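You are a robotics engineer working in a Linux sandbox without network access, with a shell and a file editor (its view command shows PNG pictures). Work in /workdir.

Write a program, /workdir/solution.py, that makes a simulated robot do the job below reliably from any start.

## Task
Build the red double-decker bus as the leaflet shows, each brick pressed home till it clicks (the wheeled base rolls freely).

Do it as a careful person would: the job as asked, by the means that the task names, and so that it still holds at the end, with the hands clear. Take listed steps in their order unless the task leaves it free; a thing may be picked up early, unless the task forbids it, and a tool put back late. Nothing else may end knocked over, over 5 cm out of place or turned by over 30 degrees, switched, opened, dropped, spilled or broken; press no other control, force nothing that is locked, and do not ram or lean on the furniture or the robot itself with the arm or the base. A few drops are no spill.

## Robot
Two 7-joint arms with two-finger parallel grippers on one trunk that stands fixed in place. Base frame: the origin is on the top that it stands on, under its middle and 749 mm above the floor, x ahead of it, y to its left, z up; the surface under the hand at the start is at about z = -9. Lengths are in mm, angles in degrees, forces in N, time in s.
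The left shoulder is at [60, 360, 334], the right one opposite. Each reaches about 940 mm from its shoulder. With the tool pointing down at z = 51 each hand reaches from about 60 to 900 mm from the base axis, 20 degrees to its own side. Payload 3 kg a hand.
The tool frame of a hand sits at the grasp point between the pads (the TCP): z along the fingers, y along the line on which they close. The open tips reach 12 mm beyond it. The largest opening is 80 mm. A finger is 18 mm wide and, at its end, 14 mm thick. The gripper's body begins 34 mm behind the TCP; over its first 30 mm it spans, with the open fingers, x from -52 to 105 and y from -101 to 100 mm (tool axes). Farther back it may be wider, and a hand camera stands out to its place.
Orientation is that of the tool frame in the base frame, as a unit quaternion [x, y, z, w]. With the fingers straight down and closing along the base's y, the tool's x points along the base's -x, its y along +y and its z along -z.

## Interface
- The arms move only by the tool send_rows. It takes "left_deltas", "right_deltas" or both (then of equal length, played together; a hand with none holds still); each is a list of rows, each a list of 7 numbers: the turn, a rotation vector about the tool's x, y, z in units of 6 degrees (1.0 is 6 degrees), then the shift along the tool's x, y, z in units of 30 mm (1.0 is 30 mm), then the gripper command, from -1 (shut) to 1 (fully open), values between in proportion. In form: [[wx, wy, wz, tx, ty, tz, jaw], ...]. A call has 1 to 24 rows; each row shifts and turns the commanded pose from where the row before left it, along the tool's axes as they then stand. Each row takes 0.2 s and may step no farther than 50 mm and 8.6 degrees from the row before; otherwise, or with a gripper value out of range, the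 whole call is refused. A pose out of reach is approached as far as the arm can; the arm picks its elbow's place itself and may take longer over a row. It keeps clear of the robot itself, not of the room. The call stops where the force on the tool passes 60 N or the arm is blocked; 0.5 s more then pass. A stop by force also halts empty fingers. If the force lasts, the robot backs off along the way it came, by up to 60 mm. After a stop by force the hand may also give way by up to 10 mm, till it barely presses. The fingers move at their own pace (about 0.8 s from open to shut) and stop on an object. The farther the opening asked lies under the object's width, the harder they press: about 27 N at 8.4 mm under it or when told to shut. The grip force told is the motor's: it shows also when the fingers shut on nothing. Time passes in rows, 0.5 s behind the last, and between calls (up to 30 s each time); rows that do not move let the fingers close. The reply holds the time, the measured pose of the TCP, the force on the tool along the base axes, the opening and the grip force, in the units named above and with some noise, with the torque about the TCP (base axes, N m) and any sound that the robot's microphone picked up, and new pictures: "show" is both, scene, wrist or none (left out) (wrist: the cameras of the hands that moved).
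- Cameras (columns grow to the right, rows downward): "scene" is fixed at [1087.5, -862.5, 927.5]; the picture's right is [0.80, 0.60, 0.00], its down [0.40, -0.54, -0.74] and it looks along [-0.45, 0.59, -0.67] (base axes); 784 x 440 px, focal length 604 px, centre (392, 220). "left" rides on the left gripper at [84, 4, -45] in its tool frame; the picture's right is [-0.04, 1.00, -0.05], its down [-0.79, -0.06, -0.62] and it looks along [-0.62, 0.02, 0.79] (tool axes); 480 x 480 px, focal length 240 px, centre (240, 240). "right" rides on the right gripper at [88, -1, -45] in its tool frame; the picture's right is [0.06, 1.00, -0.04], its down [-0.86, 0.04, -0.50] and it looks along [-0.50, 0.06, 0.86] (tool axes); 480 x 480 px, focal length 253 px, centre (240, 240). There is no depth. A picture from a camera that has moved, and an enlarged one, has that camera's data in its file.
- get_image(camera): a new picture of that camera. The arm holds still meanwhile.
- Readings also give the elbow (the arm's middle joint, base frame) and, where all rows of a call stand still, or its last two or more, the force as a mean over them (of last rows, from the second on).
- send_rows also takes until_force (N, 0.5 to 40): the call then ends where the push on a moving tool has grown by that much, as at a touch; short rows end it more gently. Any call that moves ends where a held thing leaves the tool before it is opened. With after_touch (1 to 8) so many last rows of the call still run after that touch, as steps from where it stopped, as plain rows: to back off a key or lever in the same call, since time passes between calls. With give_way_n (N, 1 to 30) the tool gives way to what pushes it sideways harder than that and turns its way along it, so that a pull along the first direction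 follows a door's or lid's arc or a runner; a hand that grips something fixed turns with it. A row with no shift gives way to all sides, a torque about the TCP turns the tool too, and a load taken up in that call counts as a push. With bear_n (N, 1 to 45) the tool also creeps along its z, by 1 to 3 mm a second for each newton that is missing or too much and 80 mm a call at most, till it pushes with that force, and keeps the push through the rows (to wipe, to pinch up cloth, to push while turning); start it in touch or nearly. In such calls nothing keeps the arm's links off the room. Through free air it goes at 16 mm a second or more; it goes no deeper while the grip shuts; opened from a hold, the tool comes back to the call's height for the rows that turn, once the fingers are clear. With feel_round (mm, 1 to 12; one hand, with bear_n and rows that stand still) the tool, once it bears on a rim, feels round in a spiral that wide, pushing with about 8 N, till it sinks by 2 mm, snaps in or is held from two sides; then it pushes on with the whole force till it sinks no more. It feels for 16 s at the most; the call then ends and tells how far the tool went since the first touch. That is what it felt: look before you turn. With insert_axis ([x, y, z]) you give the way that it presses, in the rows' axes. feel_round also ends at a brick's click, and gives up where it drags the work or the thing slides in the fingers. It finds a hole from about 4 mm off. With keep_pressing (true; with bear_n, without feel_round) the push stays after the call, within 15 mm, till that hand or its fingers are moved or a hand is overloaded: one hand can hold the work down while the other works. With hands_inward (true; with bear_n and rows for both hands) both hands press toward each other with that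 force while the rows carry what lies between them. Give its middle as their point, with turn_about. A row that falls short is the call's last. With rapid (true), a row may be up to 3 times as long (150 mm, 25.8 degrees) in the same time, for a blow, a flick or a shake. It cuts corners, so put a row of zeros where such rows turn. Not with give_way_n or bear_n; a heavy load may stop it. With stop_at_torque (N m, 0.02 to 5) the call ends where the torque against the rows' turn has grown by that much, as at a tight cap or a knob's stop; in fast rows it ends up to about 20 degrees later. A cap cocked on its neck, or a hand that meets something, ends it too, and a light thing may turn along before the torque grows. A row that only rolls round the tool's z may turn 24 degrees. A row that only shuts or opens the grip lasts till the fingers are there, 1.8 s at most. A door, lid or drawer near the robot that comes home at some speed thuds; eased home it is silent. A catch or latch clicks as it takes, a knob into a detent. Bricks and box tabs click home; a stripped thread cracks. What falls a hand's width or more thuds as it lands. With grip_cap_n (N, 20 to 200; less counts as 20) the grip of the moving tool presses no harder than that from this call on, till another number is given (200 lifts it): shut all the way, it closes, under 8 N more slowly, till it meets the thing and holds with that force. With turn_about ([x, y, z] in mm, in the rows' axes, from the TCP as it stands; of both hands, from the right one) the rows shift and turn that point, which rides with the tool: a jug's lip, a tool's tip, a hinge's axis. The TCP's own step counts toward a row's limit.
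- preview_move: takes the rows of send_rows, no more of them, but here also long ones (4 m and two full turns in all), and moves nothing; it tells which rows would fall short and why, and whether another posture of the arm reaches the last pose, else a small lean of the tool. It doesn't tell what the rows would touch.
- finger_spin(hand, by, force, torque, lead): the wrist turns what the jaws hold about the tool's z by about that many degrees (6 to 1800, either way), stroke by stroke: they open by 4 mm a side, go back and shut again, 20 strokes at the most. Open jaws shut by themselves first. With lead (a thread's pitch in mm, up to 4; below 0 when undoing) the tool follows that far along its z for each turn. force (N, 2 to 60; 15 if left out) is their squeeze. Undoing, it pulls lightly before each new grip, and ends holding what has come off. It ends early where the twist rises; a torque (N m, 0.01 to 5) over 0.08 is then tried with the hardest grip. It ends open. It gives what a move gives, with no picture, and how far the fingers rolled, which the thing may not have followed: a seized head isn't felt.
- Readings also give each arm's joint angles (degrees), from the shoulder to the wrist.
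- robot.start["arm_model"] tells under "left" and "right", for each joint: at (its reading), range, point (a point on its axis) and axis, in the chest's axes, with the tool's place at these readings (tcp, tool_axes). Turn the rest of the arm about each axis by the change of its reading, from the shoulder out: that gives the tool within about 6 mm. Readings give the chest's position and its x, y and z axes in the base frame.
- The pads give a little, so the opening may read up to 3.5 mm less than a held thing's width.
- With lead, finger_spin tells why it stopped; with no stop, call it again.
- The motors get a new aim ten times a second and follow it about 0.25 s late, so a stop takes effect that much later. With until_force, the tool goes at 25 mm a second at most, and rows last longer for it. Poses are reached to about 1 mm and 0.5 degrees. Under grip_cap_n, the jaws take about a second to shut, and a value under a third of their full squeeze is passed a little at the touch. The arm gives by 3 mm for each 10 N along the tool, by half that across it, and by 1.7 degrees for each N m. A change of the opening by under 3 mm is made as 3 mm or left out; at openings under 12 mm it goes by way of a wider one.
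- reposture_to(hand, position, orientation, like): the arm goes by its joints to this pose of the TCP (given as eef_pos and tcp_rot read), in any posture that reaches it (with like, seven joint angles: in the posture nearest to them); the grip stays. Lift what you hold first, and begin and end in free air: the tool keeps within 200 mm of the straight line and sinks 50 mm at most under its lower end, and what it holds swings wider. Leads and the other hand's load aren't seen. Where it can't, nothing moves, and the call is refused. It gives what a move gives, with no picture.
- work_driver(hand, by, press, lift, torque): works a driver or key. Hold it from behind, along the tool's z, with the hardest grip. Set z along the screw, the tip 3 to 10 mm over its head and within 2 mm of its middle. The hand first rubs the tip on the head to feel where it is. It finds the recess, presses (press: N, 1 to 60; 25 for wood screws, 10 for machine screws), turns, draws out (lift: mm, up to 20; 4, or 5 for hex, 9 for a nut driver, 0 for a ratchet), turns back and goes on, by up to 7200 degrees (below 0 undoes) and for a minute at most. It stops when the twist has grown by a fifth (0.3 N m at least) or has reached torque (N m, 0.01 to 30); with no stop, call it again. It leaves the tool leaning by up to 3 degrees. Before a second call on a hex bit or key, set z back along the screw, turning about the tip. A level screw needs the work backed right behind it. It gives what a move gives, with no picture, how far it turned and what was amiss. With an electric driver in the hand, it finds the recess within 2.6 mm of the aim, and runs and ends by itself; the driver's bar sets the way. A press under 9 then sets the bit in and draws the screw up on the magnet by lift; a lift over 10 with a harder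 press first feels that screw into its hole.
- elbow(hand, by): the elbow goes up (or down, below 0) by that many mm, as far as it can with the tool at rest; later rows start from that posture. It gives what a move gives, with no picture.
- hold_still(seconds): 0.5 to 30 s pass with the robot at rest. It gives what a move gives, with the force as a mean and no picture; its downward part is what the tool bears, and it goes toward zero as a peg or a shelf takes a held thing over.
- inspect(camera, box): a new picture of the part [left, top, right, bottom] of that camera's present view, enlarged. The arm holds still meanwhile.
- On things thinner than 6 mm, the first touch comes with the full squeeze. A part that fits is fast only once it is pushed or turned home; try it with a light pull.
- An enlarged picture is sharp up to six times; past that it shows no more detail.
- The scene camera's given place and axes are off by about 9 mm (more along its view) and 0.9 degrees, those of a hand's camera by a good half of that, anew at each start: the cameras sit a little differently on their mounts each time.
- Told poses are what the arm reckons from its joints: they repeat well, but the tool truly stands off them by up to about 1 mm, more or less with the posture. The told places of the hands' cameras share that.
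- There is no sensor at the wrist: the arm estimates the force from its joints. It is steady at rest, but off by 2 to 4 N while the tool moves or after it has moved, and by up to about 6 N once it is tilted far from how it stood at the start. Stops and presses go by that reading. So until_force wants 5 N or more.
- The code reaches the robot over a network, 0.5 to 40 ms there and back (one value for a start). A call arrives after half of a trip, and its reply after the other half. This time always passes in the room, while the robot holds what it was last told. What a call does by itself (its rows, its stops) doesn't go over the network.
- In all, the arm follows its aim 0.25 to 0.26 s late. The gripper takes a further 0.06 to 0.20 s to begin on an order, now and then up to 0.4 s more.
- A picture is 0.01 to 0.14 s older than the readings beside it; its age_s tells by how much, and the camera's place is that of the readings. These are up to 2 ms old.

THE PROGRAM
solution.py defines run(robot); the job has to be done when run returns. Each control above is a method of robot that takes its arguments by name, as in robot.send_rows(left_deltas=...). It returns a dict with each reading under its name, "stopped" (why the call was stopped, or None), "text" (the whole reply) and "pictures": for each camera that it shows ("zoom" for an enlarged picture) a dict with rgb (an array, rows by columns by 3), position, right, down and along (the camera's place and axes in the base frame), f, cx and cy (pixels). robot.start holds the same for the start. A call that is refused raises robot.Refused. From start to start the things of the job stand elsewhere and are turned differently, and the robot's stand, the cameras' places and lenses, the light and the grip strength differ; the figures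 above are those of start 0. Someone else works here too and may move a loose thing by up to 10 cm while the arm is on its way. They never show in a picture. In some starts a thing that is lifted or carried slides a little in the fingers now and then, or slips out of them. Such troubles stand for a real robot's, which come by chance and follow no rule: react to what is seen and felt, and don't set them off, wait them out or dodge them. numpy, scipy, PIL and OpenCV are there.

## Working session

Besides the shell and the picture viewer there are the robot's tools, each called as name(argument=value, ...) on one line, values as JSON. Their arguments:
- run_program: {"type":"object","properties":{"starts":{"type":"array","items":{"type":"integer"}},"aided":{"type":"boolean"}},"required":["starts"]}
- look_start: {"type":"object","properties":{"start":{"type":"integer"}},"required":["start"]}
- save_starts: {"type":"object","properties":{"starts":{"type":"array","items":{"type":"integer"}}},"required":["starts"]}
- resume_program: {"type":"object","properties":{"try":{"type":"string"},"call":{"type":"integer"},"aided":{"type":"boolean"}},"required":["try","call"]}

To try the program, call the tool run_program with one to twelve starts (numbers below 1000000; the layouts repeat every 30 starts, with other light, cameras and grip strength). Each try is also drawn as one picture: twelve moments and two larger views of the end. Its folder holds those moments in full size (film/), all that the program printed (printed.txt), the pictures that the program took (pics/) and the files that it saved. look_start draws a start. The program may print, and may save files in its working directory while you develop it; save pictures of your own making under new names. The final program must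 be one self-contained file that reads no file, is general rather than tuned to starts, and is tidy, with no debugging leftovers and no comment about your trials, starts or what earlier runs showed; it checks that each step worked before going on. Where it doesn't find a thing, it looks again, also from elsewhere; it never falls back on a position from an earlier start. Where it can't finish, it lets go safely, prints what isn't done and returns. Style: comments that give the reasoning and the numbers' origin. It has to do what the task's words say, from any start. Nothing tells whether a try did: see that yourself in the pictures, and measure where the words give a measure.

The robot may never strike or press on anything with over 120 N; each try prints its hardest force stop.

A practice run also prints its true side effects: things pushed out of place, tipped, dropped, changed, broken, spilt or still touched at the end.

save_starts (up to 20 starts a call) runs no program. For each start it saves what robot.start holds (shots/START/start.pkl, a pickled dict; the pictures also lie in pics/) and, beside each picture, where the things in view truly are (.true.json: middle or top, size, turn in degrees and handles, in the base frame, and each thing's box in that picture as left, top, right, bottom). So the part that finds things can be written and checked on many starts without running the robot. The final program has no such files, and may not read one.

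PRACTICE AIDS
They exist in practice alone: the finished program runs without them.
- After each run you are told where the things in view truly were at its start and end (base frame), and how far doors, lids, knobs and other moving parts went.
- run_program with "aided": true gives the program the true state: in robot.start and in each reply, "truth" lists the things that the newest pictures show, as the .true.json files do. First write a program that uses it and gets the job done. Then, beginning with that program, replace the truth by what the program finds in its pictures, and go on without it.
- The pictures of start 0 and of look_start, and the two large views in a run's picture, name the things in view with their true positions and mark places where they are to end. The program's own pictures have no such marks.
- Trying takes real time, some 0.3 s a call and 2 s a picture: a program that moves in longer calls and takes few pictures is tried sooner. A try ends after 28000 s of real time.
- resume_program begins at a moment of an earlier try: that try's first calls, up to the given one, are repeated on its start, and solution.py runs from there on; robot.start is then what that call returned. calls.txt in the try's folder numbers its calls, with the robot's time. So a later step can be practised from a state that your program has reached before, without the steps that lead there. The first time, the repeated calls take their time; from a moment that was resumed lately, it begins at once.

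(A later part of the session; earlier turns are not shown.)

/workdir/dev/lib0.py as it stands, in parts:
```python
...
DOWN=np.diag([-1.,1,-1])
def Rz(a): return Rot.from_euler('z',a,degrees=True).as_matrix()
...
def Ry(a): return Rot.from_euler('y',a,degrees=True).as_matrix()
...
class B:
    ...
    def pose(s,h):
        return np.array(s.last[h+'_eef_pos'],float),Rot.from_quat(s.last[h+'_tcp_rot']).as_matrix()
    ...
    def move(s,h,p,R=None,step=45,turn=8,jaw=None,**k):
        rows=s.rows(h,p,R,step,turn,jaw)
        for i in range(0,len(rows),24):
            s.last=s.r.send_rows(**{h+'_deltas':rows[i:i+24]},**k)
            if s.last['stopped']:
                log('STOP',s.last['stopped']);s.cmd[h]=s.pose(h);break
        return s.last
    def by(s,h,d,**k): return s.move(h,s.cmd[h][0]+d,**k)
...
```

```bash
cd /workdir; cat > dev/tr2.py <<'E'
import json,numpy as np,pickle,cv2,os
from scipy.spatial.transform import Rotation as Rot
np.set_printoptions(precision=2,suppress=True,linewidth=200)
M={'left':[],'right':[]}
for s in sorted(map(int,os.listdir('shots'))):
    T={}
    for c in ('scene','left','right'):
        for t in json.load(open(f'shots/{s}/pics/000_{c}.true.json'))['things']:
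            T[(t['name'],tuple(t['centre']))]=t
    T=list(T.values())
    def poly(t):
        a=np.radians(t['yaw']);R=np.array([[np.cos(a),-np.sin(a)],[np.sin(a),np.cos(a)]]);l,w=t['size'][0]/2,t['size'][1]/2
        k=np.linspace(-1,1,30)
        P=np.vstack([np.c_[k*l,k*0+w],np.c_[k*l,k*0-w],np.c_[k*0+l,k*w],np.c_[k*0-l,k*w]])
        return P@R.T+t['centre'][:2]
    P=[poly(t) for t in T]
    g=sorted(np.linalg.norm(P[i][:,None]-P[j][None],axis=2).min() for i in range(len(P)) for j in range(i))
    d=pickle.load(open(f'shots/{s}/start.pkl','rb'))
    if s>=30 or g[0]<22: print(s,np.array(g[:3]),T[0]['centre'],T[0]['size'],T[0]['yaw'],T[1]['centre'],T[1]['size'])
    for h in M:
        R=Rot.from_quat(d[h+'_tcp_rot']).as_matrix();p=d['pictures'][h]
        M[h].append([*(R.T@(p['position']-d[h+'_eef_pos'])),*(R.T@p['along']),(R.T@p['right'])[0],p['f'],*d[h+'_eef_pos'],*d[h+'_joint angles']])
for h in M: print(h,np.min(M[h],0),'\n',np.max(M[h],0))
ims=[]
for s in [13,43,73,103,1003,50023]:
    ims.append(pickle.load(open(f'shots/{s}/start.pkl','rb'))['pictures']['scene']['rgb'][:,:,::-1])
cv2.imwrite('dev/v.png',np.vstack([np.hstack(ims[i:i+2]) for i in (0,2,4)]))
E
python3 dev/tr2.py
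```

```text
0 [13.96 23.56 30.36] [528.0, -22.0, 18.0] [160.0, 58.0, 36.0] 165.0 [531.0, 188.0, 11.0] [64.0, 32.0, 23.0]
1 [ 3.33  3.82 24.61] [437.0, 139.0, 26.0] [160.0, 58.0, 36.0] -83.0 [485.0, 319.0, 20.0] [64.0, 32.0, 23.0]
2 [18.52 21.25 24.45] [577.0, 343.0, 15.0] [160.0, 58.0, 36.0] 172.0 [430.0, 26.0, 13.0] [64.0, 32.0, 23.0]
3 [15.67 24.35 28.71] [385.0, 33.0, 21.0] [160.0, 58.0, 36.0] 108.0 [445.0, 187.0, 14.0] [64.0, 32.0, 23.0]
4 [11.71 14.36 22.1 ] [641.0, -18.0, 27.0] [160.0, 58.0, 36.0] -178.0 [474.0, -312.0, 20.0] [64.0, 32.0, 23.0]
5 [16.31 17.51 18.99] [422.0, 154.0, 24.0] [160.0, 58.0, 36.0] 112.0 [442.0, -158.0, 18.0] [64.0, 32.0, 23.0]
6 [14.87 18.88 19.11] [469.0, 210.0, 24.0] [160.0, 58.0, 36.0] 82.0 [617.0, -175.0, 18.0] [64.0, 32.0, 23.0]
8 [10.32 26.94 26.98] [472.0, 137.0, 21.0] [160.0, 58.0, 36.0] 94.0 [587.0, 268.0, 15.0] [64.0, 32.0, 23.0]
9 [ 2.56 17.22 17.75] [662.0, 31.0, 18.0] [160.0, 58.0, 36.0] 170.0 [584.0, 221.0, 11.0] [64.0, 32.0, 23.0]
10 [21.35 28.68 30.27] [466.0, 54.0, 19.0] [160.0, 58.0, 36.0] 2.0 [628.0, 333.0, 13.0] [64.0, 32.0, 23.0]
11 [15.33 16.13 21.85] [412.0, 208.0, 23.0] [160.0, 58.0, 36.0] 82.0 [627.0, 18.0, 16.0] [64.0, 32.0, 23.0]
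12 [11.11 11.95 13.37] [430.0, 163.0, 23.0] [160.0, 58.0, 36.0] 101.0 [643.0, -51.0, 17.0] [64.0, 32.0, 23.0]
13 [ 1.45 19.07 19.32] [439.0, 158.0, 21.0] [160.0, 58.0, 36.0] 108.0 [414.0, -118.0, 15.0] [64.0, 32.0, 23.0]
14 [18.49 18.63 24.35] [330.0, 51.0, 25.0] [160.0, 58.0, 36.0] -101.0 [520.0, -247.0, 19.0] [64.0, 32.0, 23.0]
15 [12.14 29.91 32.67] [421.0, 28.0, 20.0] [160.0, 58.0, 36.0] -153.0 [718.0, -152.0, 14.0] [64.0, 32.0, 23.0]
16 [15.81 17.53 19.57] [486.0, 42.0, 20.0] [160.0, 58.0, 36.0] -113.0 [613.0, 36.0, 13.0] [64.0, 32.0, 23.0]
17 [18.51 22.6  29.44] [442.0, -170.0, 23.0] [160.0, 58.0, 36.0] -57.0 [628.0, -555.0, 17.0] [64.0, 32.0, 23.0]
18 [19.33 22.62 23.29] [577.0, 73.0, 24.0] [160.0, 58.0, 36.0] 101.0 [474.0, 75.0, 17.0] [64.0, 32.0, 23.0]
20 [12.24 12.31 13.08] [535.0, 79.0, 25.0] [160.0, 58.0, 36.0] -9.0 [477.0, -171.0, 19.0] [64.0, 32.0, 23.0]
22 [15.49 15.61 16.23] [523.0, 299.0, 20.0] [160.0, 58.0, 36.0] -69.0 [502.0, -105.0, 13.0] [64.0, 32.0, 23.0]
23 [ 6.83 10.37 37.95] [475.0, 74.0, 22.0] [160.0, 58.0, 36.0] -86.0 [696.0, 33.0, 15.0] [64.0, 32.0, 23.0]
24 [17.55 18.6  35.22] [426.0, 170.0, 23.0] [160.0, 58.0, 36.0] -105.0 [635.0, -321.0, 13.0] [64.0, 32.0, 23.0]
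25 [12.59 16.57 20.36] [478.0, 28.0, 25.0] [160.0, 58.0, 36.0] 104.0 [394.0, 69.0, 18.0] [64.0, 32.0, 23.0]
26 [ 0.62 30.15 30.7 ] [414.0, 270.0, 26.0] [160.0, 58.0, 36.0] -90.0 [666.0, -186.0, 20.0] [64.0, 32.0, 23.0]
27 [12.16 14.99 17.56] [378.0, 186.0, 27.0] [160.0, 58.0, 36.0] 94.0 [624.0, -145.0, 21.0] [64.0, 32.0, 23.0]
28 [12.3  14.04 14.44] [488.0, -55.0, 23.0] [160.0, 58.0, 36.0] 112.0 [506.0, 74.0, 17.0] [64.0, 32.0, 23.0]
29 [21.4  23.17 26.25] [401.0, -215.0, 21.0] [160.0, 58.0, 36.0] 106.0 [486.0, -557.0, 14.0] [64.0, 32.0, 23.0]
40 [21.35 28.68 30.27] [466.0, 54.0, 19.0] [160.0, 58.0, 36.0] 2.0 [628.0, 333.0, 13.0] [64.0, 32.0, 23.0]
43 [ 1.45 19.07 19.32] [439.0, 157.0, 21.0] [160.0, 58.0, 36.0] 108.0 [414.0, -118.0, 15.0] [64.0, 32.0, 23.0]
44 [17.09 18.63 24.18] [330.0, 51.0, 25.0] [160.0, 58.0, 36.0] -101.0 [520.0, -247.0, 19.0] [64.0, 32.0, 23.0]
70 [21.35 28.68 30.27] [466.0, 54.0, 19.0] [160.0, 58.0, 36.0] 2.0 [628.0, 333.0, 13.0] [64.0, 32.0, 23.0]
73 [ 1.45 19.07 19.32] [439.0, 158.0, 21.0] [160.0, 58.0, 36.0] 108.0 [414.0, -118.0, 15.0] [64.0, 32.0, 23.0]
74 [17.09 18.63 24.18] [330.0, 51.0, 25.0] [160.0, 58.0, 36.0] -101.0 [520.0, -247.0, 19.0] [64.0, 32.0, 23.0]
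100 [21.35 28.68 30.27] [466.0, 54.0, 19.0] [160.0, 58.0, 36.0] 2.0 [628.0, 333.0, 13.0] [64.0, 32.0, 23.0]
103 [ 1.45 19.07 19.32] [439.0, 157.0, 21.0] [160.0, 58.0, 36.0] 108.0 [414.0, -118.0, 15.0] [64.0, 32.0, 23.0]
104 [18.49 18.63 24.35] [330.0, 51.0, 25.0] [160.0, 58.0, 36.0] -101.0 [520.0, -247.0, 19.0] [64.0, 32.0, 23.0]
130 [21.35 28.68 30.27] [466.0, 54.0, 19.0] [160.0, 58.0, 36.0] 2.0 [628.0, 333.0, 13.0] [64.0, 32.0, 23.0]
1003 [ 1.45 19.07 19.32] [439.0, 157.0, 21.0] [160.0, 58.0, 36.0] 108.0 [414.0, -118.0, 15.0] [64.0, 32.0, 23.0]
50023 [ 1.45 19.07 19.32] [439.0, 157.0, 21.0] [160.0, 58.0, 36.0] 108.0 [414.0, -118.0, 15.0] [64.0, 32.0, 23.0]
left [ 82.8   -7.8  -48.12  -0.63  -0.06   0.78  -0.11 205.9  484.7  -40.7  261.2  -25.5  -16.4  -16.8   95.8   -2.5   48.8    2.2 ] 
 [ 94.8    4.6  -41.3   -0.49   0.07   0.87   0.07 256.8  664.3  339.4  368.1   43.8   15.3   55.3  141.9    4.8   71.    42.8 ]
right [  83.4    -7.    -49.2    -0.63   -0.07    0.77   -0.11  204.8   312.6  -429.2   262.9   -26.9   -58.9   -45.9    97.6   -17.6    49.8    -9.7 ] 
 [  94.1     4.5   -42.     -0.5     0.06    0.87    0.12  259.    666.   -129.1   365.6    65.1    13.4    48.1   161.5    13.2    77.     31.7 ]
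```

View /workdir/dev/v.png

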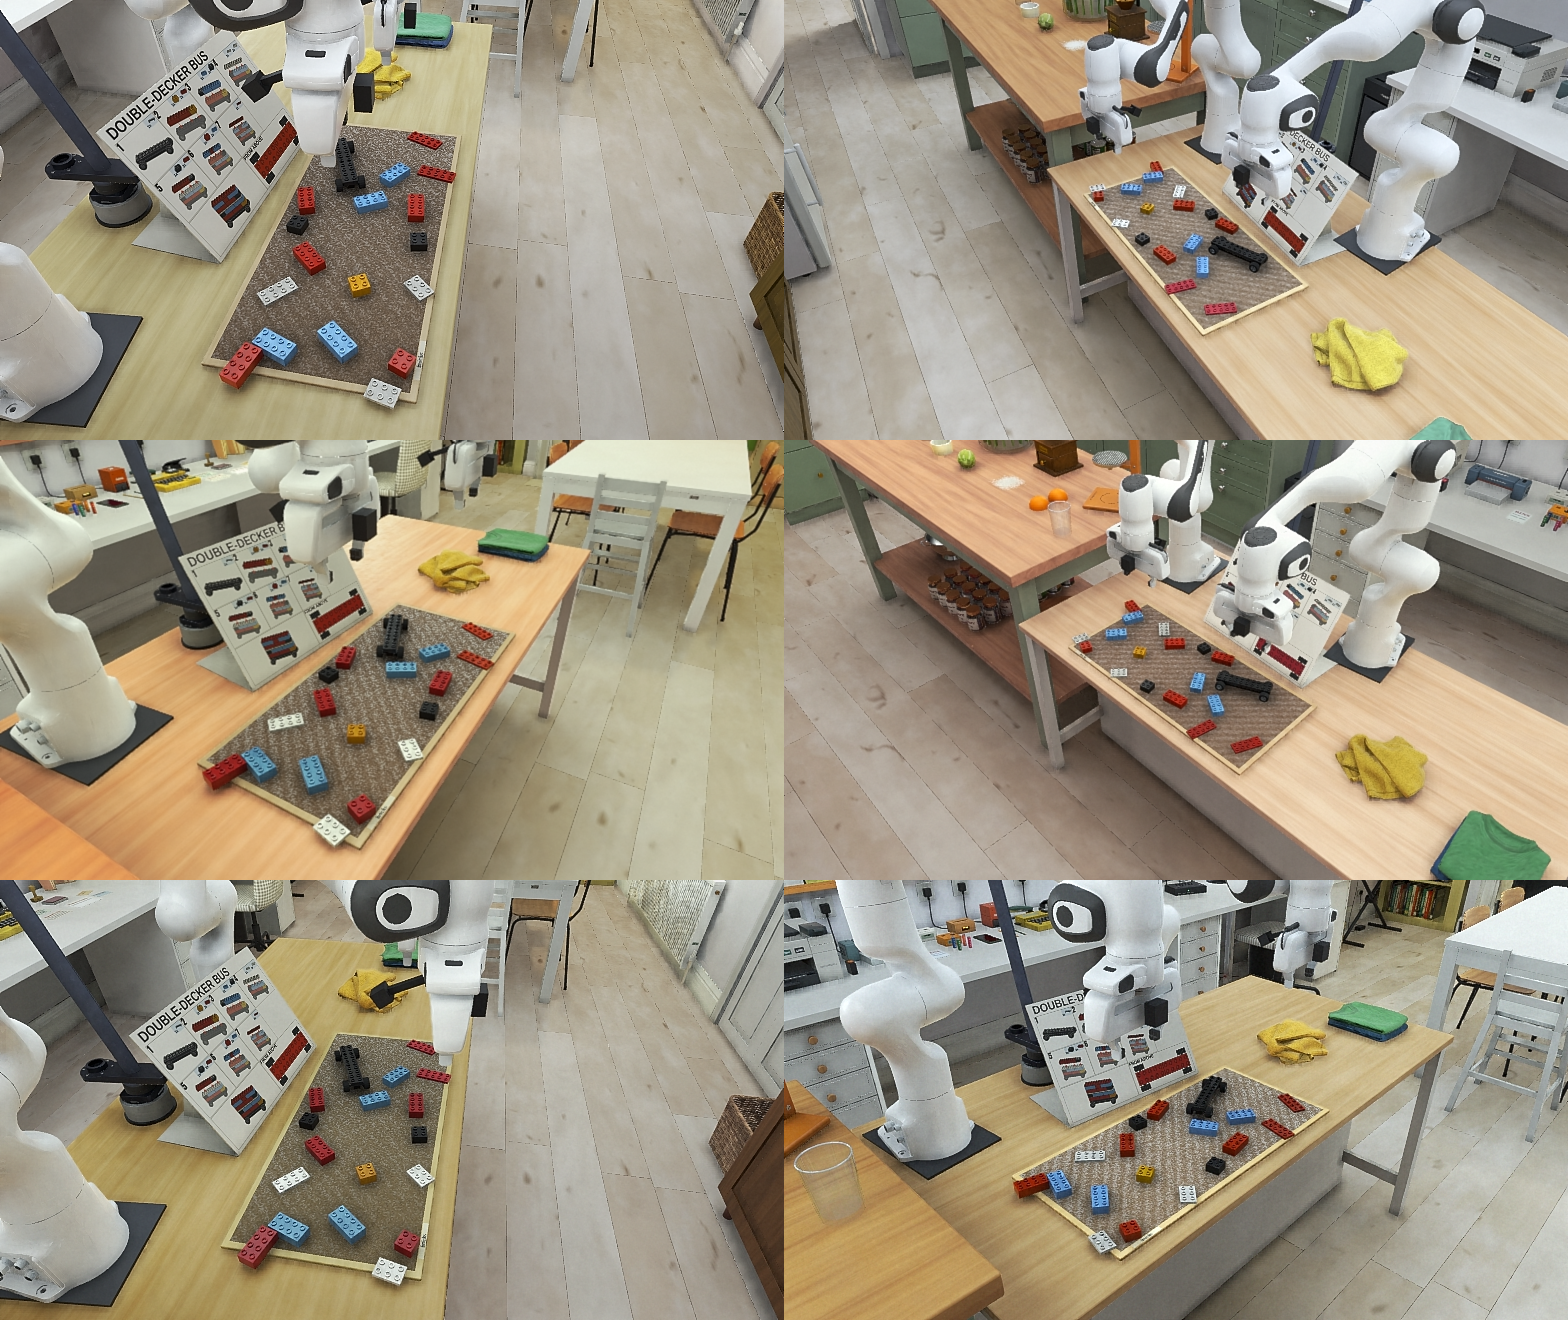

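```bash
cd /workdir; python3 - <<'E'
import json,numpy as np
for s in range(30):
    T={}
    for c in ('scene','left','right'):
        for t in json.load(open(f'shots/{s}/pics/000_{c}.true.json'))['things']:
            T[(t['name'],tuple(t['centre']))]=t
    C=np.array([t['centre'] for t in T.values()])
    d=np.minimum(np.hypot(C[:,0]-60,C[:,1]-360),np.hypot(C[:,0]-60,C[:,1]+360))
    print(s,int(d.min()),int(d.max()),end=' | ')
E
cat dev/lib0.py > solution.py; cat >> solution.py <<'E'
import json
SH={'left':np.array([60,360.]),'right':np.array([60,-360.])}
def run(robot):
    b=B(robot)
    mount={}
    for h in SH:
        p,R=b.pose(h);q=robot.start['pictures'][h]
        mount[h]=(R.T@(q['position']-p),R.T@np.c_[q['right'],q['down'],q['along']],q['f'])
    def zoom(h,pts):
        p,R=b.pose(h);C=p+R@mount[h][0];A=R@mount[h][1]
        X=(np.array(pts)-C)@A;uv=X[:,:2]/X[:,2:]*mount[h][2]+240
        c=(uv.min(0)+uv.max(0))/2;w=int(min(240,max(40,np.ptp(uv,axis=0).max()/2+12)))
        c=np.clip(c,w,480-w).astype(int)
        return robot.inspect(camera=h,box=[int(c[0]-w),int(c[1]-w),int(c[0]+w),int(c[1]+w)])
    def corners(t):
        return np.array([[i,j,k] for i in(-.5,.5) for j in(-.5,.5) for k in(-.5,.5)])*t['size']@Rz(t['yaw']).T+t['centre']
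    D=[]
    def keep(tag,h,r,t=None):
        D.append(dict(tag=tag,hand=h,pic=list(r['pictures'].values())[0],pose=b.pose(h),truth=r.get('truth'),t=t,q=b.last[h+'_joint angles']))
    park={'left':[400,480,380],'right':[400,-480,380]}
    for h in SH: b.move(h,park[h],DOWN)
    for h,y in (('left',130),('right',-130)):
        b.move(h,[560,y,450],Ry(20)@DOWN);b.by(h,[0,0,0])
        keep('wide',h,robot.get_image(camera=h))
        if h=='right':
          for j in range(3):
            for i in range(4):
                keep('tile',h,robot.inspect(camera=h,box=[i*120,j*120,i*120+120,j*120+120]))
        T=robot.get_image(camera='scene')['truth']
        t=min([t for t in T if 'blue' in t['name'] or 'red two-by-four' in t['name']],key=lambda t:np.hypot(t['centre'][0]-580,t['centre'][1]-y))
        c=np.array(t['centre']);d=c[:2]-SH[h];az=np.degrees(np.arctan2(d[1],d[0]));sg=1 if h=='right' else -1
        for a,z,ti in ((-50,130,0),(40,200,0),(130,130,0),(40,110,25)):
            R=Rz(az+sg*a)@Ry(ti)@DOWN
            b.move(h,c+[0,0,z],R);b.by(h,[0,0,0])
            keep('cal',h,zoom(h,corners(t)),t)
            if z==200: keep('calwide',h,robot.get_image(camera=h),t)
        for name in (['base','white','black two'] if h=='left' else ['yellow','white','red']):
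            t=min([t for t in T if name in t['name']],key=lambda t:np.hypot(t['centre'][0]-580,t['centre'][1]-y)-20*t['tilt'])
            c=np.array(t['centre']);d=c[:2]-SH[h];az=np.degrees(np.arctan2(d[1],d[0]))
            if np.hypot(*d)>740 or c[0]<390: continue
            a=az+(t['yaw']-az+90)%180-90
            b.move(h,c+[0,0,90],Rz(a)@DOWN);b.by(h,[0,0,0])
            keep('near',h,zoom(h,corners(t)),t)
        if h=='right':
            yl=np.mean([t['centre'][1] for t in T])+60
            b.move(h,[500,-200,380],Rz(80)@DOWN)
            b.move(h,[520,yl,360],Ry(22)@Rz(179)@DOWN);b.by(h,[0,0,0])
            keep('leafwide',h,robot.get_image(camera=h))
            keep('leaf',h,robot.inspect(camera=h,box=[90,90,390,390]))
        else: b.move(h,park[h],DOWN)
    pickle.dump(dict(D=D,mount=mount),open('data.pkl','wb'))
E
```

```text
0 308 646 | 1 288 681 | 2 380 715 | 3 244 642 | 4 362 679 | 5 339 703 | 6 310 718 | 7 323 703 | 8 296 652 | 9 402 686 | 10 397 734 | 11 383 674 | 12 337 659 | 13 297 631 | 14 292 665 | 15 349 690 | 16 268 720 | 17 409 708 | 18 320 710 | 19 346 668 | 20 266 676 | 21 345 648 | 22 310 671 | 23 283 715 | 24 267 670 | 25 398 705 | 26 318 700 | 27 362 673 | 28 349 688 | 29 370 743 | 
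```

run_program(starts=[2,8,10,16,29,19], aided=true)

```text
start 2: the program ran to its end; ended at 67 s after 69 calls; force stops 0; side effects: none; picture: runs/011_start2/film.png
truly, at the start (base frame, mm): black wheeled base middle [577.0, 343.0, 15.0], turned 172.0 degrees; red two-by-four brick middle [430.0, 26.0, 13.0], turned 1.0 degrees; red two-by-four brick middle [421.0, -145.0, 13.0], turned -95.0 degrees; yellow two-by-two brick middle [581.0, -313.0, 13.0], turned 162.0 degrees; black two-by-two brick middle [620.0, -186.0, 13.0], turned -66.0 degrees; light blue two-by-four brick middle [438.0, 320.0, 13.0], turned -118.0 degrees; light blue two-by-four brick middle [478.0, 110.0, 13.0], turned 164.0 degrees; white two-by-three building plate middle [773.0, -302.0, 2.0], turned 53.0 degrees; white two-by-four building plate middle [486.0, -370.0, 5.0], turned -70.0 degrees; white two-by-three building plate middle [707.0, -95.0, 7.0], turned 60.0 degrees; red two-by-four brick middle [463.0, -286.0, 13.0], turned 172.0 degrees; red two-by-four brick middle [605.0, -21.0, 13.0], turned -113.0 degrees; black two-by-two brick middle [575.0, 36.0, 13.0], turned -118.0 degrees; light blue two-by-four brick middle [696.0, -177.0, 13.0], turned -117.0 degrees; red two-by-two brick middle [417.0, 229.0, 13.0], turned 151.0 degrees; light blue two-by-four brick middle [616.0, -109.0, 13.0], turned -130.0 degrees
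truly, at the end (base frame, mm): black wheeled base middle [577.0, 343.0, 15.0], turned 172.0 degrees; red two-by-four brick middle [430.0, 26.0, 13.0], turned 1.0 degrees; red two-by-four brick middle [421.0, -145.0, 13.0], turned -95.0 degrees; yellow two-by-two brick middle [581.0, -313.0, 13.0], turned 162.0 degrees; black two-by-two brick middle [620.0, -186.0, 13.0], turned -66.0 degrees; light blue two-by-four brick middle [438.0, 320.0, 13.0], turned -118.0 degrees; light blue two-by-four brick middle [478.0, 110.0, 13.0], turned 164.0 degrees; white two-by-three building plate middle [773.0, -302.0, 2.0], turned 53.0 degrees; white two-by-four building plate middle [486.0, -370.0, 5.0], turned -70.0 degrees; white two-by-three building plate middle [707.0, -95.0, 7.0], turned 60.0 degrees; red two-by-four brick middle [463.0, -286.0, 13.0], turned 172.0 degrees; red two-by-four brick middle [605.0, -21.0, 13.0], turned -113.0 degrees; black two-by-two brick middle [575.0, 36.0, 13.0], turned -118.0 degrees; light blue two-by-four brick middle [696.0, -177.0, 13.0], turned -117.0 degrees; red two-by-two brick middle [417.0, 229.0, 13.0], turned 151.0 degrees; light blue two-by-four brick middle [616.0, -109.0, 13.0], turned -130.0 degrees

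start 8: the program ran to its end; ended at 71 s after 69 calls; force stops 0; side effects: none; picture: runs/011_start8/film.png
truly, at the start (base frame, mm): black wheeled base middle [472.0, 137.0, 21.0], turned 94.0 degrees; red two-by-four brick middle [587.0, 268.0, 15.0], turned -169.0 degrees; red two-by-four brick middle [428.0, -155.0, 15.0], turned 89.0 degrees; yellow two-by-two brick middle [565.0, -314.0, 15.0], turned -73.0 degrees; black two-by-two brick middle [366.0, -72.0, 15.0], turned -75.0 degrees; light blue two-by-four brick middle [684.0, 259.0, 15.0], turned 23.0 degrees; light blue two-by-four brick middle [340.0, -262.0, 15.0], turned -128.0 degrees; white two-by-three building plate middle [600.0, -388.0, 8.0], turned 129.0 degrees; white two-by-four building plate middle [512.0, -377.0, 8.0], turned -122.0 degrees; white two-by-three building plate middle [536.0, -115.0, 8.0], turned -60.0 degrees; red two-by-four brick middle [550.0, 55.0, 15.0], turned 160.0 degrees; red two-by-four brick middle [659.0, -100.0, 15.0], turned 97.0 degrees; black two-by-two brick middle [615.0, -172.0, 15.0], turned 179.0 degrees; light blue two-by-four brick middle [432.0, -344.0, 15.0], turned 152.0 degrees; red two-by-two brick middle [576.0, -45.0, 15.0], turned -21.0 degrees; light blue two-by-four brick middle [495.0, -235.0, 15.0], turned 79.0 degrees
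truly, at the end (base frame, mm): black wheeled base middle [472.0, 137.0, 21.0], turned 94.0 degrees; red two-by-four brick middle [587.0, 268.0, 15.0], turned -169.0 degrees; red two-by-four brick middle [428.0, -155.0, 15.0], turned 89.0 degrees; yellow two-by-two brick middle [565.0, -314.0, 15.0], turned -73.0 degrees; black two-by-two brick middle [366.0, -72.0, 15.0], turned -75.0 degrees; light blue two-by-four brick middle [684.0, 259.0, 15.0], turned 23.0 degrees; light blue two-by-four brick middle [340.0, -262.0, 15.0], turned -128.0 degrees; white two-by-three building plate middle [600.0, -388.0, 8.0], turned 129.0 degrees; white two-by-four building plate middle [512.0, -377.0, 8.0], turned -122.0 degrees; white two-by-three building plate middle [536.0, -115.0, 8.0], turned -60.0 degrees; red two-by-four brick middle [550.0, 55.0, 15.0], turned 160.0 degrees; red two-by-four brick middle [659.0, -100.0, 15.0], turned 97.0 degrees; black two-by-two brick middle [615.0, -172.0, 15.0], turned 179.0 degrees; light blue two-by-four brick middle [432.0, -344.0, 15.0], turned 152.0 degrees; red two-by-two brick middle [576.0, -45.0, 15.0], turned -21.0 degrees; light blue two-by-four brick middle [495.0, -235.0, 15.0], turned 79.0 degrees

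start 10: the program ran to its end; ended at 64 s after 69 calls; force stops 0; side effects: none; picture: runs/011_start10/film.png
truly, at the start (base frame, mm): black wheeled base middle [466.0, 54.0, 19.0], turned 2.0 degrees; red two-by-four brick middle [628.0, 333.0, 13.0], turned -179.0 degrees; red two-by-four brick middle [680.0, -213.0, 13.0], turned 105.0 degrees; yellow two-by-two brick middle [689.0, -139.0, 13.0], turned 14.0 degrees; black two-by-two brick middle [602.0, -314.0, 13.0], turned -72.0 degrees; light blue two-by-four brick middle [642.0, 54.0, 13.0], turned 81.0 degrees; light blue two-by-four brick middle [612.0, -220.0, 13.0], turned -71.0 degrees; white two-by-three building plate middle [613.0, -128.0, 6.0], turned -110.0 degrees; white two-by-four building plate middle [712.0, -22.0, 6.0], turned -109.0 degrees; white two-by-three building plate middle [719.0, -333.0, 5.0], turned -173.0 degrees; red two-by-four brick middle [541.0, 226.0, 13.0], turned -102.0 degrees; red two-by-four brick middle [459.0, -273.0, 13.0], turned -166.0 degrees; black two-by-two brick middle [618.0, -55.0, 13.0], turned 81.0 degrees; light blue two-by-four brick middle [425.0, -164.0, 13.0], turned 167.0 degrees; red two-by-two brick middle [551.0, -77.0, 13.0], turned 175.0 degrees; light blue two-by-four brick middle [401.0, 156.0, 13.0], turned 80.0 degrees
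truly, at the end (base frame, mm): black wheeled base middle [466.0, 54.0, 19.0], turned 2.0 degrees; red two-by-four brick middle [628.0, 333.0, 13.0], turned -179.0 degrees; red two-by-four brick middle [680.0, -213.0, 13.0], turned 105.0 degrees; yellow two-by-two brick middle [689.0, -139.0, 13.0], turned 14.0 degrees; black two-by-two brick middle [602.0, -314.0, 13.0], turned -72.0 degrees; light blue two-by-four brick middle [642.0, 54.0, 13.0], turned 81.0 degrees; light blue two-by-four brick middle [612.0, -220.0, 13.0], turned -71.0 degrees; white two-by-three building plate middle [613.0, -128.0, 6.0], turned -110.0 degrees; white two-by-four building plate middle [712.0, -22.0, 6.0], turned -109.0 degrees; white two-by-three building plate middle [719.0, -333.0, 5.0], turned -173.0 degrees; red two-by-four brick middle [541.0, 226.0, 13.0], turned -102.0 degrees; red two-by-four brick middle [459.0, -273.0, 13.0], turned -166.0 degrees; black two-by-two brick middle [618.0, -55.0, 13.0], turned 81.0 degrees; light blue two-by-four brick middle [425.0, -164.0, 13.0], turned 167.0 degrees; red two-by-two brick middle [551.0, -77.0, 13.0], turned 175.0 degrees; light blue two-by-four brick middle [401.0, 156.0, 13.0], turned 80.0 degrees

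start 16: the program ran to its end; ended at 71 s after 72 calls; force stops 0; side effects: none; picture: runs/011_start16/film.png
truly, at the start (base frame, mm): black wheeled base middle [486.0, 42.0, 20.0], turned -113.0 degrees; red two-by-four brick middle [613.0, 36.0, 13.0], turned -112.0 degrees; red two-by-four brick middle [469.0, -192.0, 13.0], turned 139.0 degrees; yellow two-by-two brick middle [453.0, -326.0, 13.0], turned -14.0 degrees; black two-by-two brick middle [370.0, -260.0, 13.0], turned 52.0 degrees; light blue two-by-four brick middle [602.0, -211.0, 13.0], turned -55.0 degrees; light blue two-by-four brick middle [716.0, 144.0, 13.0], turned 32.0 degrees; white two-by-three building plate middle [656.0, -268.0, 7.0], turned 104.0 degrees; white two-by-four building plate middle [551.0, -307.0, 7.0], turned 39.0 degrees; white two-by-three building plate middle [396.0, -196.0, 7.0], turned -151.0 degrees; red two-by-four brick middle [326.0, -321.0, 13.0], turned -146.0 degrees; red two-by-four brick middle [392.0, -126.0, 13.0], turned 50.0 degrees; black two-by-two brick middle [645.0, -28.0, 13.0], turned -60.0 degrees; light blue two-by-four brick middle [723.0, 79.0, 13.0], turned -134.0 degrees; red two-by-two brick middle [488.0, 247.0, 13.0], turned -152.0 degrees; light blue two-by-four brick middle [769.0, 265.0, 13.0], turned -20.0 degrees
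truly, at the end (base frame, mm): black wheeled base middle [486.0, 42.0, 20.0], turned -113.0 degrees; red two-by-four brick middle [613.0, 36.0, 13.0], turned -112.0 degrees; red two-by-four brick middle [469.0, -192.0, 13.0], turned 139.0 degrees; yellow two-by-two brick middle [453.0, -326.0, 13.0], turned -14.0 degrees; black two-by-two brick middle [370.0, -260.0, 13.0], turned 52.0 degrees; light blue two-by-four brick middle [602.0, -211.0, 13.0], turned -55.0 degrees; light blue two-by-four brick middle [716.0, 144.0, 13.0], turned 32.0 degrees; white two-by-three building plate middle [656.0, -268.0, 7.0], turned 104.0 degrees; white two-by-four building plate middle [551.0, -307.0, 7.0], turned 39.0 degrees; white two-by-three building plate middle [396.0, -196.0, 7.0], turned -151.0 degrees; red two-by-four brick middle [326.0, -321.0, 13.0], turned -146.0 degrees; red two-by-four brick middle [392.0, -126.0, 13.0], turned 50.0 degrees; black two-by-two brick middle [645.0, -28.0, 13.0], turned -60.0 degrees; light blue two-by-four brick middle [723.0, 79.0, 13.0], turned -134.0 degrees; red two-by-two brick middle [488.0, 247.0, 13.0], turned -152.0 degrees; light blue two-by-four brick middle [769.0, 265.0, 13.0], turned -20.0 degrees

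start 29: the program ran to its end; ended at 65 s after 63 calls; force stops 0; side effects: none; picture: runs/011_start29/film.png
truly, at the start (base frame, mm): black wheeled base middle [401.0, -215.0, 21.0], turned 106.0 degrees; red two-by-four brick middle [486.0, -557.0, 14.0], turned 39.0 degrees; red two-by-four brick middle [466.0, -131.0, 14.0], turned 74.0 degrees; yellow two-by-two brick middle [586.0, -570.0, 14.0], turned -149.0 degrees; black two-by-two brick middle [617.0, -308.0, 14.0], turned -44.0 degrees; light blue two-by-four brick middle [477.0, -33.0, 14.0], turned 16.0 degrees; light blue two-by-four brick middle [525.0, -617.0, 14.0], turned -51.0 degrees; white two-by-three building plate middle [769.0, -583.0, 5.0], turned 129.0 degrees; white two-by-four building plate middle [661.0, -551.0, 8.0], turned 152.0 degrees; white two-by-three building plate middle [694.0, -409.0, 8.0], turned 61.0 degrees; red two-by-four brick middle [601.0, -429.0, 14.0], turned 168.0 degrees; red two-by-four brick middle [478.0, -444.0, 14.0], turned -135.0 degrees; black two-by-two brick middle [627.0, -375.0, 14.0], turned -170.0 degrees; light blue two-by-four brick middle [621.0, 104.0, 14.0], turned -91.0 degrees; red two-by-two brick middle [650.0, -69.0, 14.0], turned 27.0 degrees; light blue two-by-four brick middle [573.0, -239.0, 14.0], turned 42.0 degrees
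truly, at the end (base frame, mm): black wheeled base middle [401.0, -215.0, 21.0], turned 106.0 degrees; red two-by-four brick middle [486.0, -557.0, 14.0], turned 39.0 degrees; red two-by-four brick middle [466.0, -131.0, 14.0], turned 74.0 degrees; yellow two-by-two brick middle [586.0, -570.0, 14.0], turned -149.0 degrees; black two-by-two brick middle [617.0, -308.0, 14.0], turned -44.0 degrees; light blue two-by-four brick middle [477.0, -33.0, 14.0], turned 16.0 degrees; light blue two-by-four brick middle [525.0, -617.0, 14.0], turned -51.0 degrees; white two-by-three building plate middle [769.0, -583.0, 5.0], turned 129.0 degrees; white two-by-four building plate middle [661.0, -551.0, 8.0], turned 152.0 degrees; white two-by-three building plate middle [694.0, -409.0, 8.0], turned 61.0 degrees; red two-by-four brick middle [601.0, -429.0, 14.0], turned 168.0 degrees; red two-by-four brick middle [478.0, -444.0, 14.0], turned -135.0 degrees; black two-by-two brick middle [627.0, -375.0, 14.0], turned -170.0 degrees; light blue two-by-four brick middle [621.0, 104.0, 14.0], turned -91.0 degrees; red two-by-two brick middle [650.0, -69.0, 14.0], turned 27.0 degrees; light blue two-by-four brick middle [573.0, -239.0, 14.0], turned 42.0 degrees

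start 19: the program ran to its end; ended at 67 s after 69 calls; force stops 0; side effects: none; picture: runs/011_start19/film.png
truly, at the start (base frame, mm): black wheeled base middle [394.0, 181.0, 24.0], turned 108.0 degrees; red two-by-four brick middle [655.0, 55.0, 17.0], turned -117.0 degrees; red two-by-four brick middle [403.0, -312.0, 17.0], turned 28.0 degrees; yellow two-by-two brick middle [455.0, -112.0, 17.0], turned -60.0 degrees; black two-by-two brick middle [536.0, -234.0, 17.0], turned 115.0 degrees; light blue two-by-four brick middle [477.0, 227.0, 17.0], turned -11.0 degrees; light blue two-by-four brick middle [454.0, -231.0, 17.0], turned -171.0 degrees; white two-by-three building plate middle [595.0, -118.0, 11.0], turned 26.0 degrees; white two-by-four building plate middle [668.0, -359.0, 8.0], turned 18.0 degrees; white two-by-three building plate middle [700.0, -252.0, 11.0], turned -5.0 degrees; red two-by-four brick middle [685.0, 185.0, 17.0], turned 56.0 degrees; red two-by-four brick middle [437.0, -25.0, 17.0], turned -114.0 degrees; black two-by-two brick middle [580.0, 157.0, 17.0], turned 34.0 degrees; light blue two-by-four brick middle [449.0, -366.0, 13.0], turned -180.0 degrees; red two-by-two brick middle [564.0, 24.0, 17.0], turned 41.0 degrees; light blue two-by-four brick middle [610.0, -209.0, 17.0], turned -78.0 degrees
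truly, at the end (base frame, mm): black wheeled base middle [394.0, 181.0, 24.0], turned 108.0 degrees; red two-by-four brick middle [655.0, 55.0, 17.0], turned -117.0 degrees; red two-by-four brick middle [403.0, -312.0, 17.0], turned 28.0 degrees; yellow two-by-two brick middle [455.0, -112.0, 17.0], turned -60.0 degrees; black two-by-two brick middle [536.0, -234.0, 17.0], turned 115.0 degrees; light blue two-by-four brick middle [477.0, 227.0, 17.0], turned -11.0 degrees; light blue two-by-four brick middle [454.0, -231.0, 17.0], turned -171.0 degrees; white two-by-three building plate middle [595.0, -118.0, 11.0], turned 26.0 degrees; white two-by-four building plate middle [668.0, -359.0, 8.0], turned 18.0 degrees; white two-by-three building plate middle [700.0, -252.0, 11.0], turned -5.0 degrees; red two-by-four brick middle [685.0, 185.0, 17.0], turned 56.0 degrees; red two-by-four brick middle [437.0, -25.0, 17.0], turned -114.0 degrees; black two-by-two brick middle [580.0, 157.0, 17.0], turned 34.0 degrees; light blue two-by-four brick middle [449.0, -366.0, 13.0], turned -180.0 degrees; red two-by-two brick middle [564.0, 24.0, 17.0], turned 41.0 degrees; light blue two-by-four brick middle [610.0, -209.0, 17.0], turned -78.0 degrees
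```

```bash
cd /workdir; cat runs/011*/log.txt; cat > dev/data.py <<'E'
import pickle,glob,numpy as np,cv2
np.set_printoptions(precision=2,suppress=True,linewidth=200)
def load(s,run='011'):
    return pickle.load(open(f'/workdir/runs/{run}_start{s}/data.pkl','rb'))
S=[2,8,10,16,29,19]
def sheet(ims,nc,sc=1,out='/workdir/dev/v.png'):
    h=max(i.shape[0] for i in ims);w=max(i.shape[1] for i in ims);nr=-(-len(ims)//nc)
    M=np.zeros((nr*h,nc*w,3),np.uint8)
    for k,i in enumerate(ims):
        if i.ndim==2: i=np.dstack([i]*3)
        M[k//nc*h:k//nc*h+i.shape[0],k%nc*w:k%nc*w+i.shape[1]]=i
    cv2.imwrite(out,cv2.resize(M[:,:,::-1],None,fx=sc,fy=sc,interpolation=cv2.INTER_AREA if sc<1 else cv2.INTER_CUBIC))
E
cd dev; python3 -c "
from data import *
A=[load(s)['D'] for s in S]
sheet([[d for d in D if d['tag']=='leaf'][0]['pic']['rgb'][::-1,::-1] for D in A],3,1.0)
sheet([[d for d in D if d['tag']=='wide'][1]['pic']['rgb'] for D in A],3,.9,'v2.png')
"
```

```text
cat: 'runs/011*/log.txt': No such file or directory
```

View /workdir/dev/v.png

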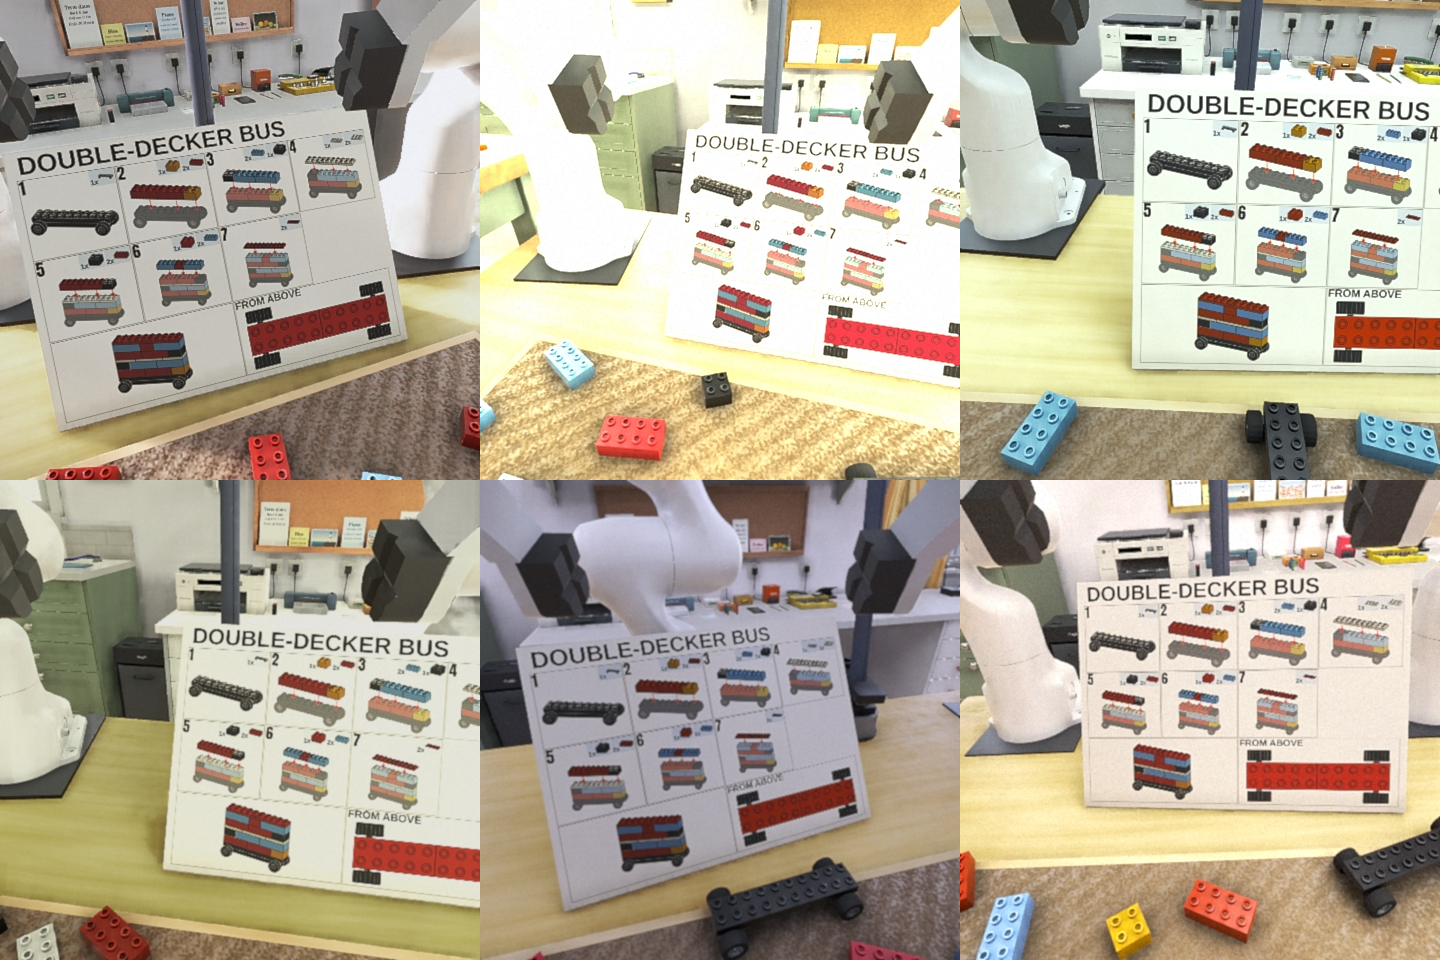

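View /workdir/dev/v2.png

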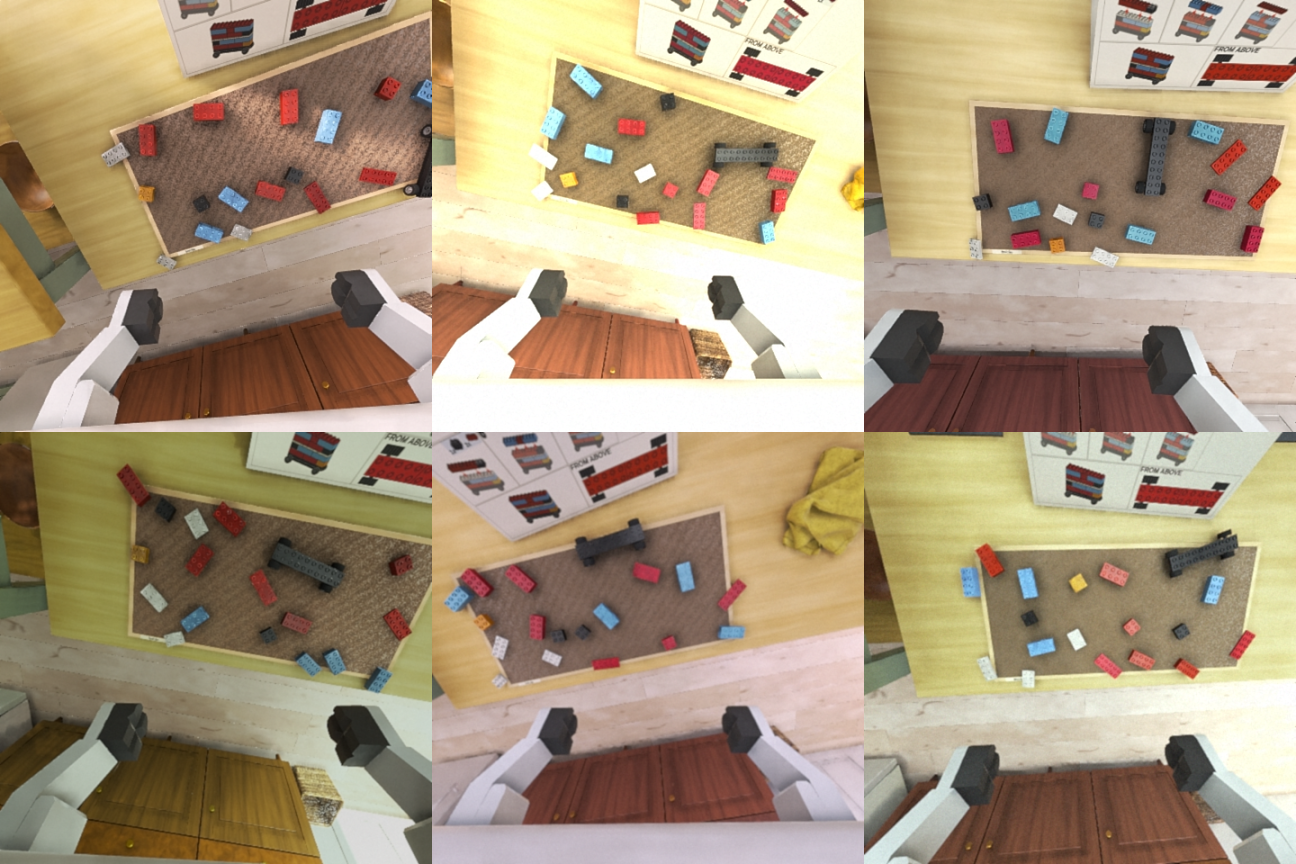

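```bash
cd /workdir/dev; python3 -c "
from data import *
A={s:load(s)['D'] for s in S}
ims=[]
for s in (8,29,2):
    ims+=[d['pic']['rgb'] for d in A[s] if d['tag']=='near'][:6]
ims+=[d['pic']['rgb'] for d in A[8] if d['tag']=='tile'][4:7]
sheet(ims[:20],5,.64)
"
```

```text
(no output)
```

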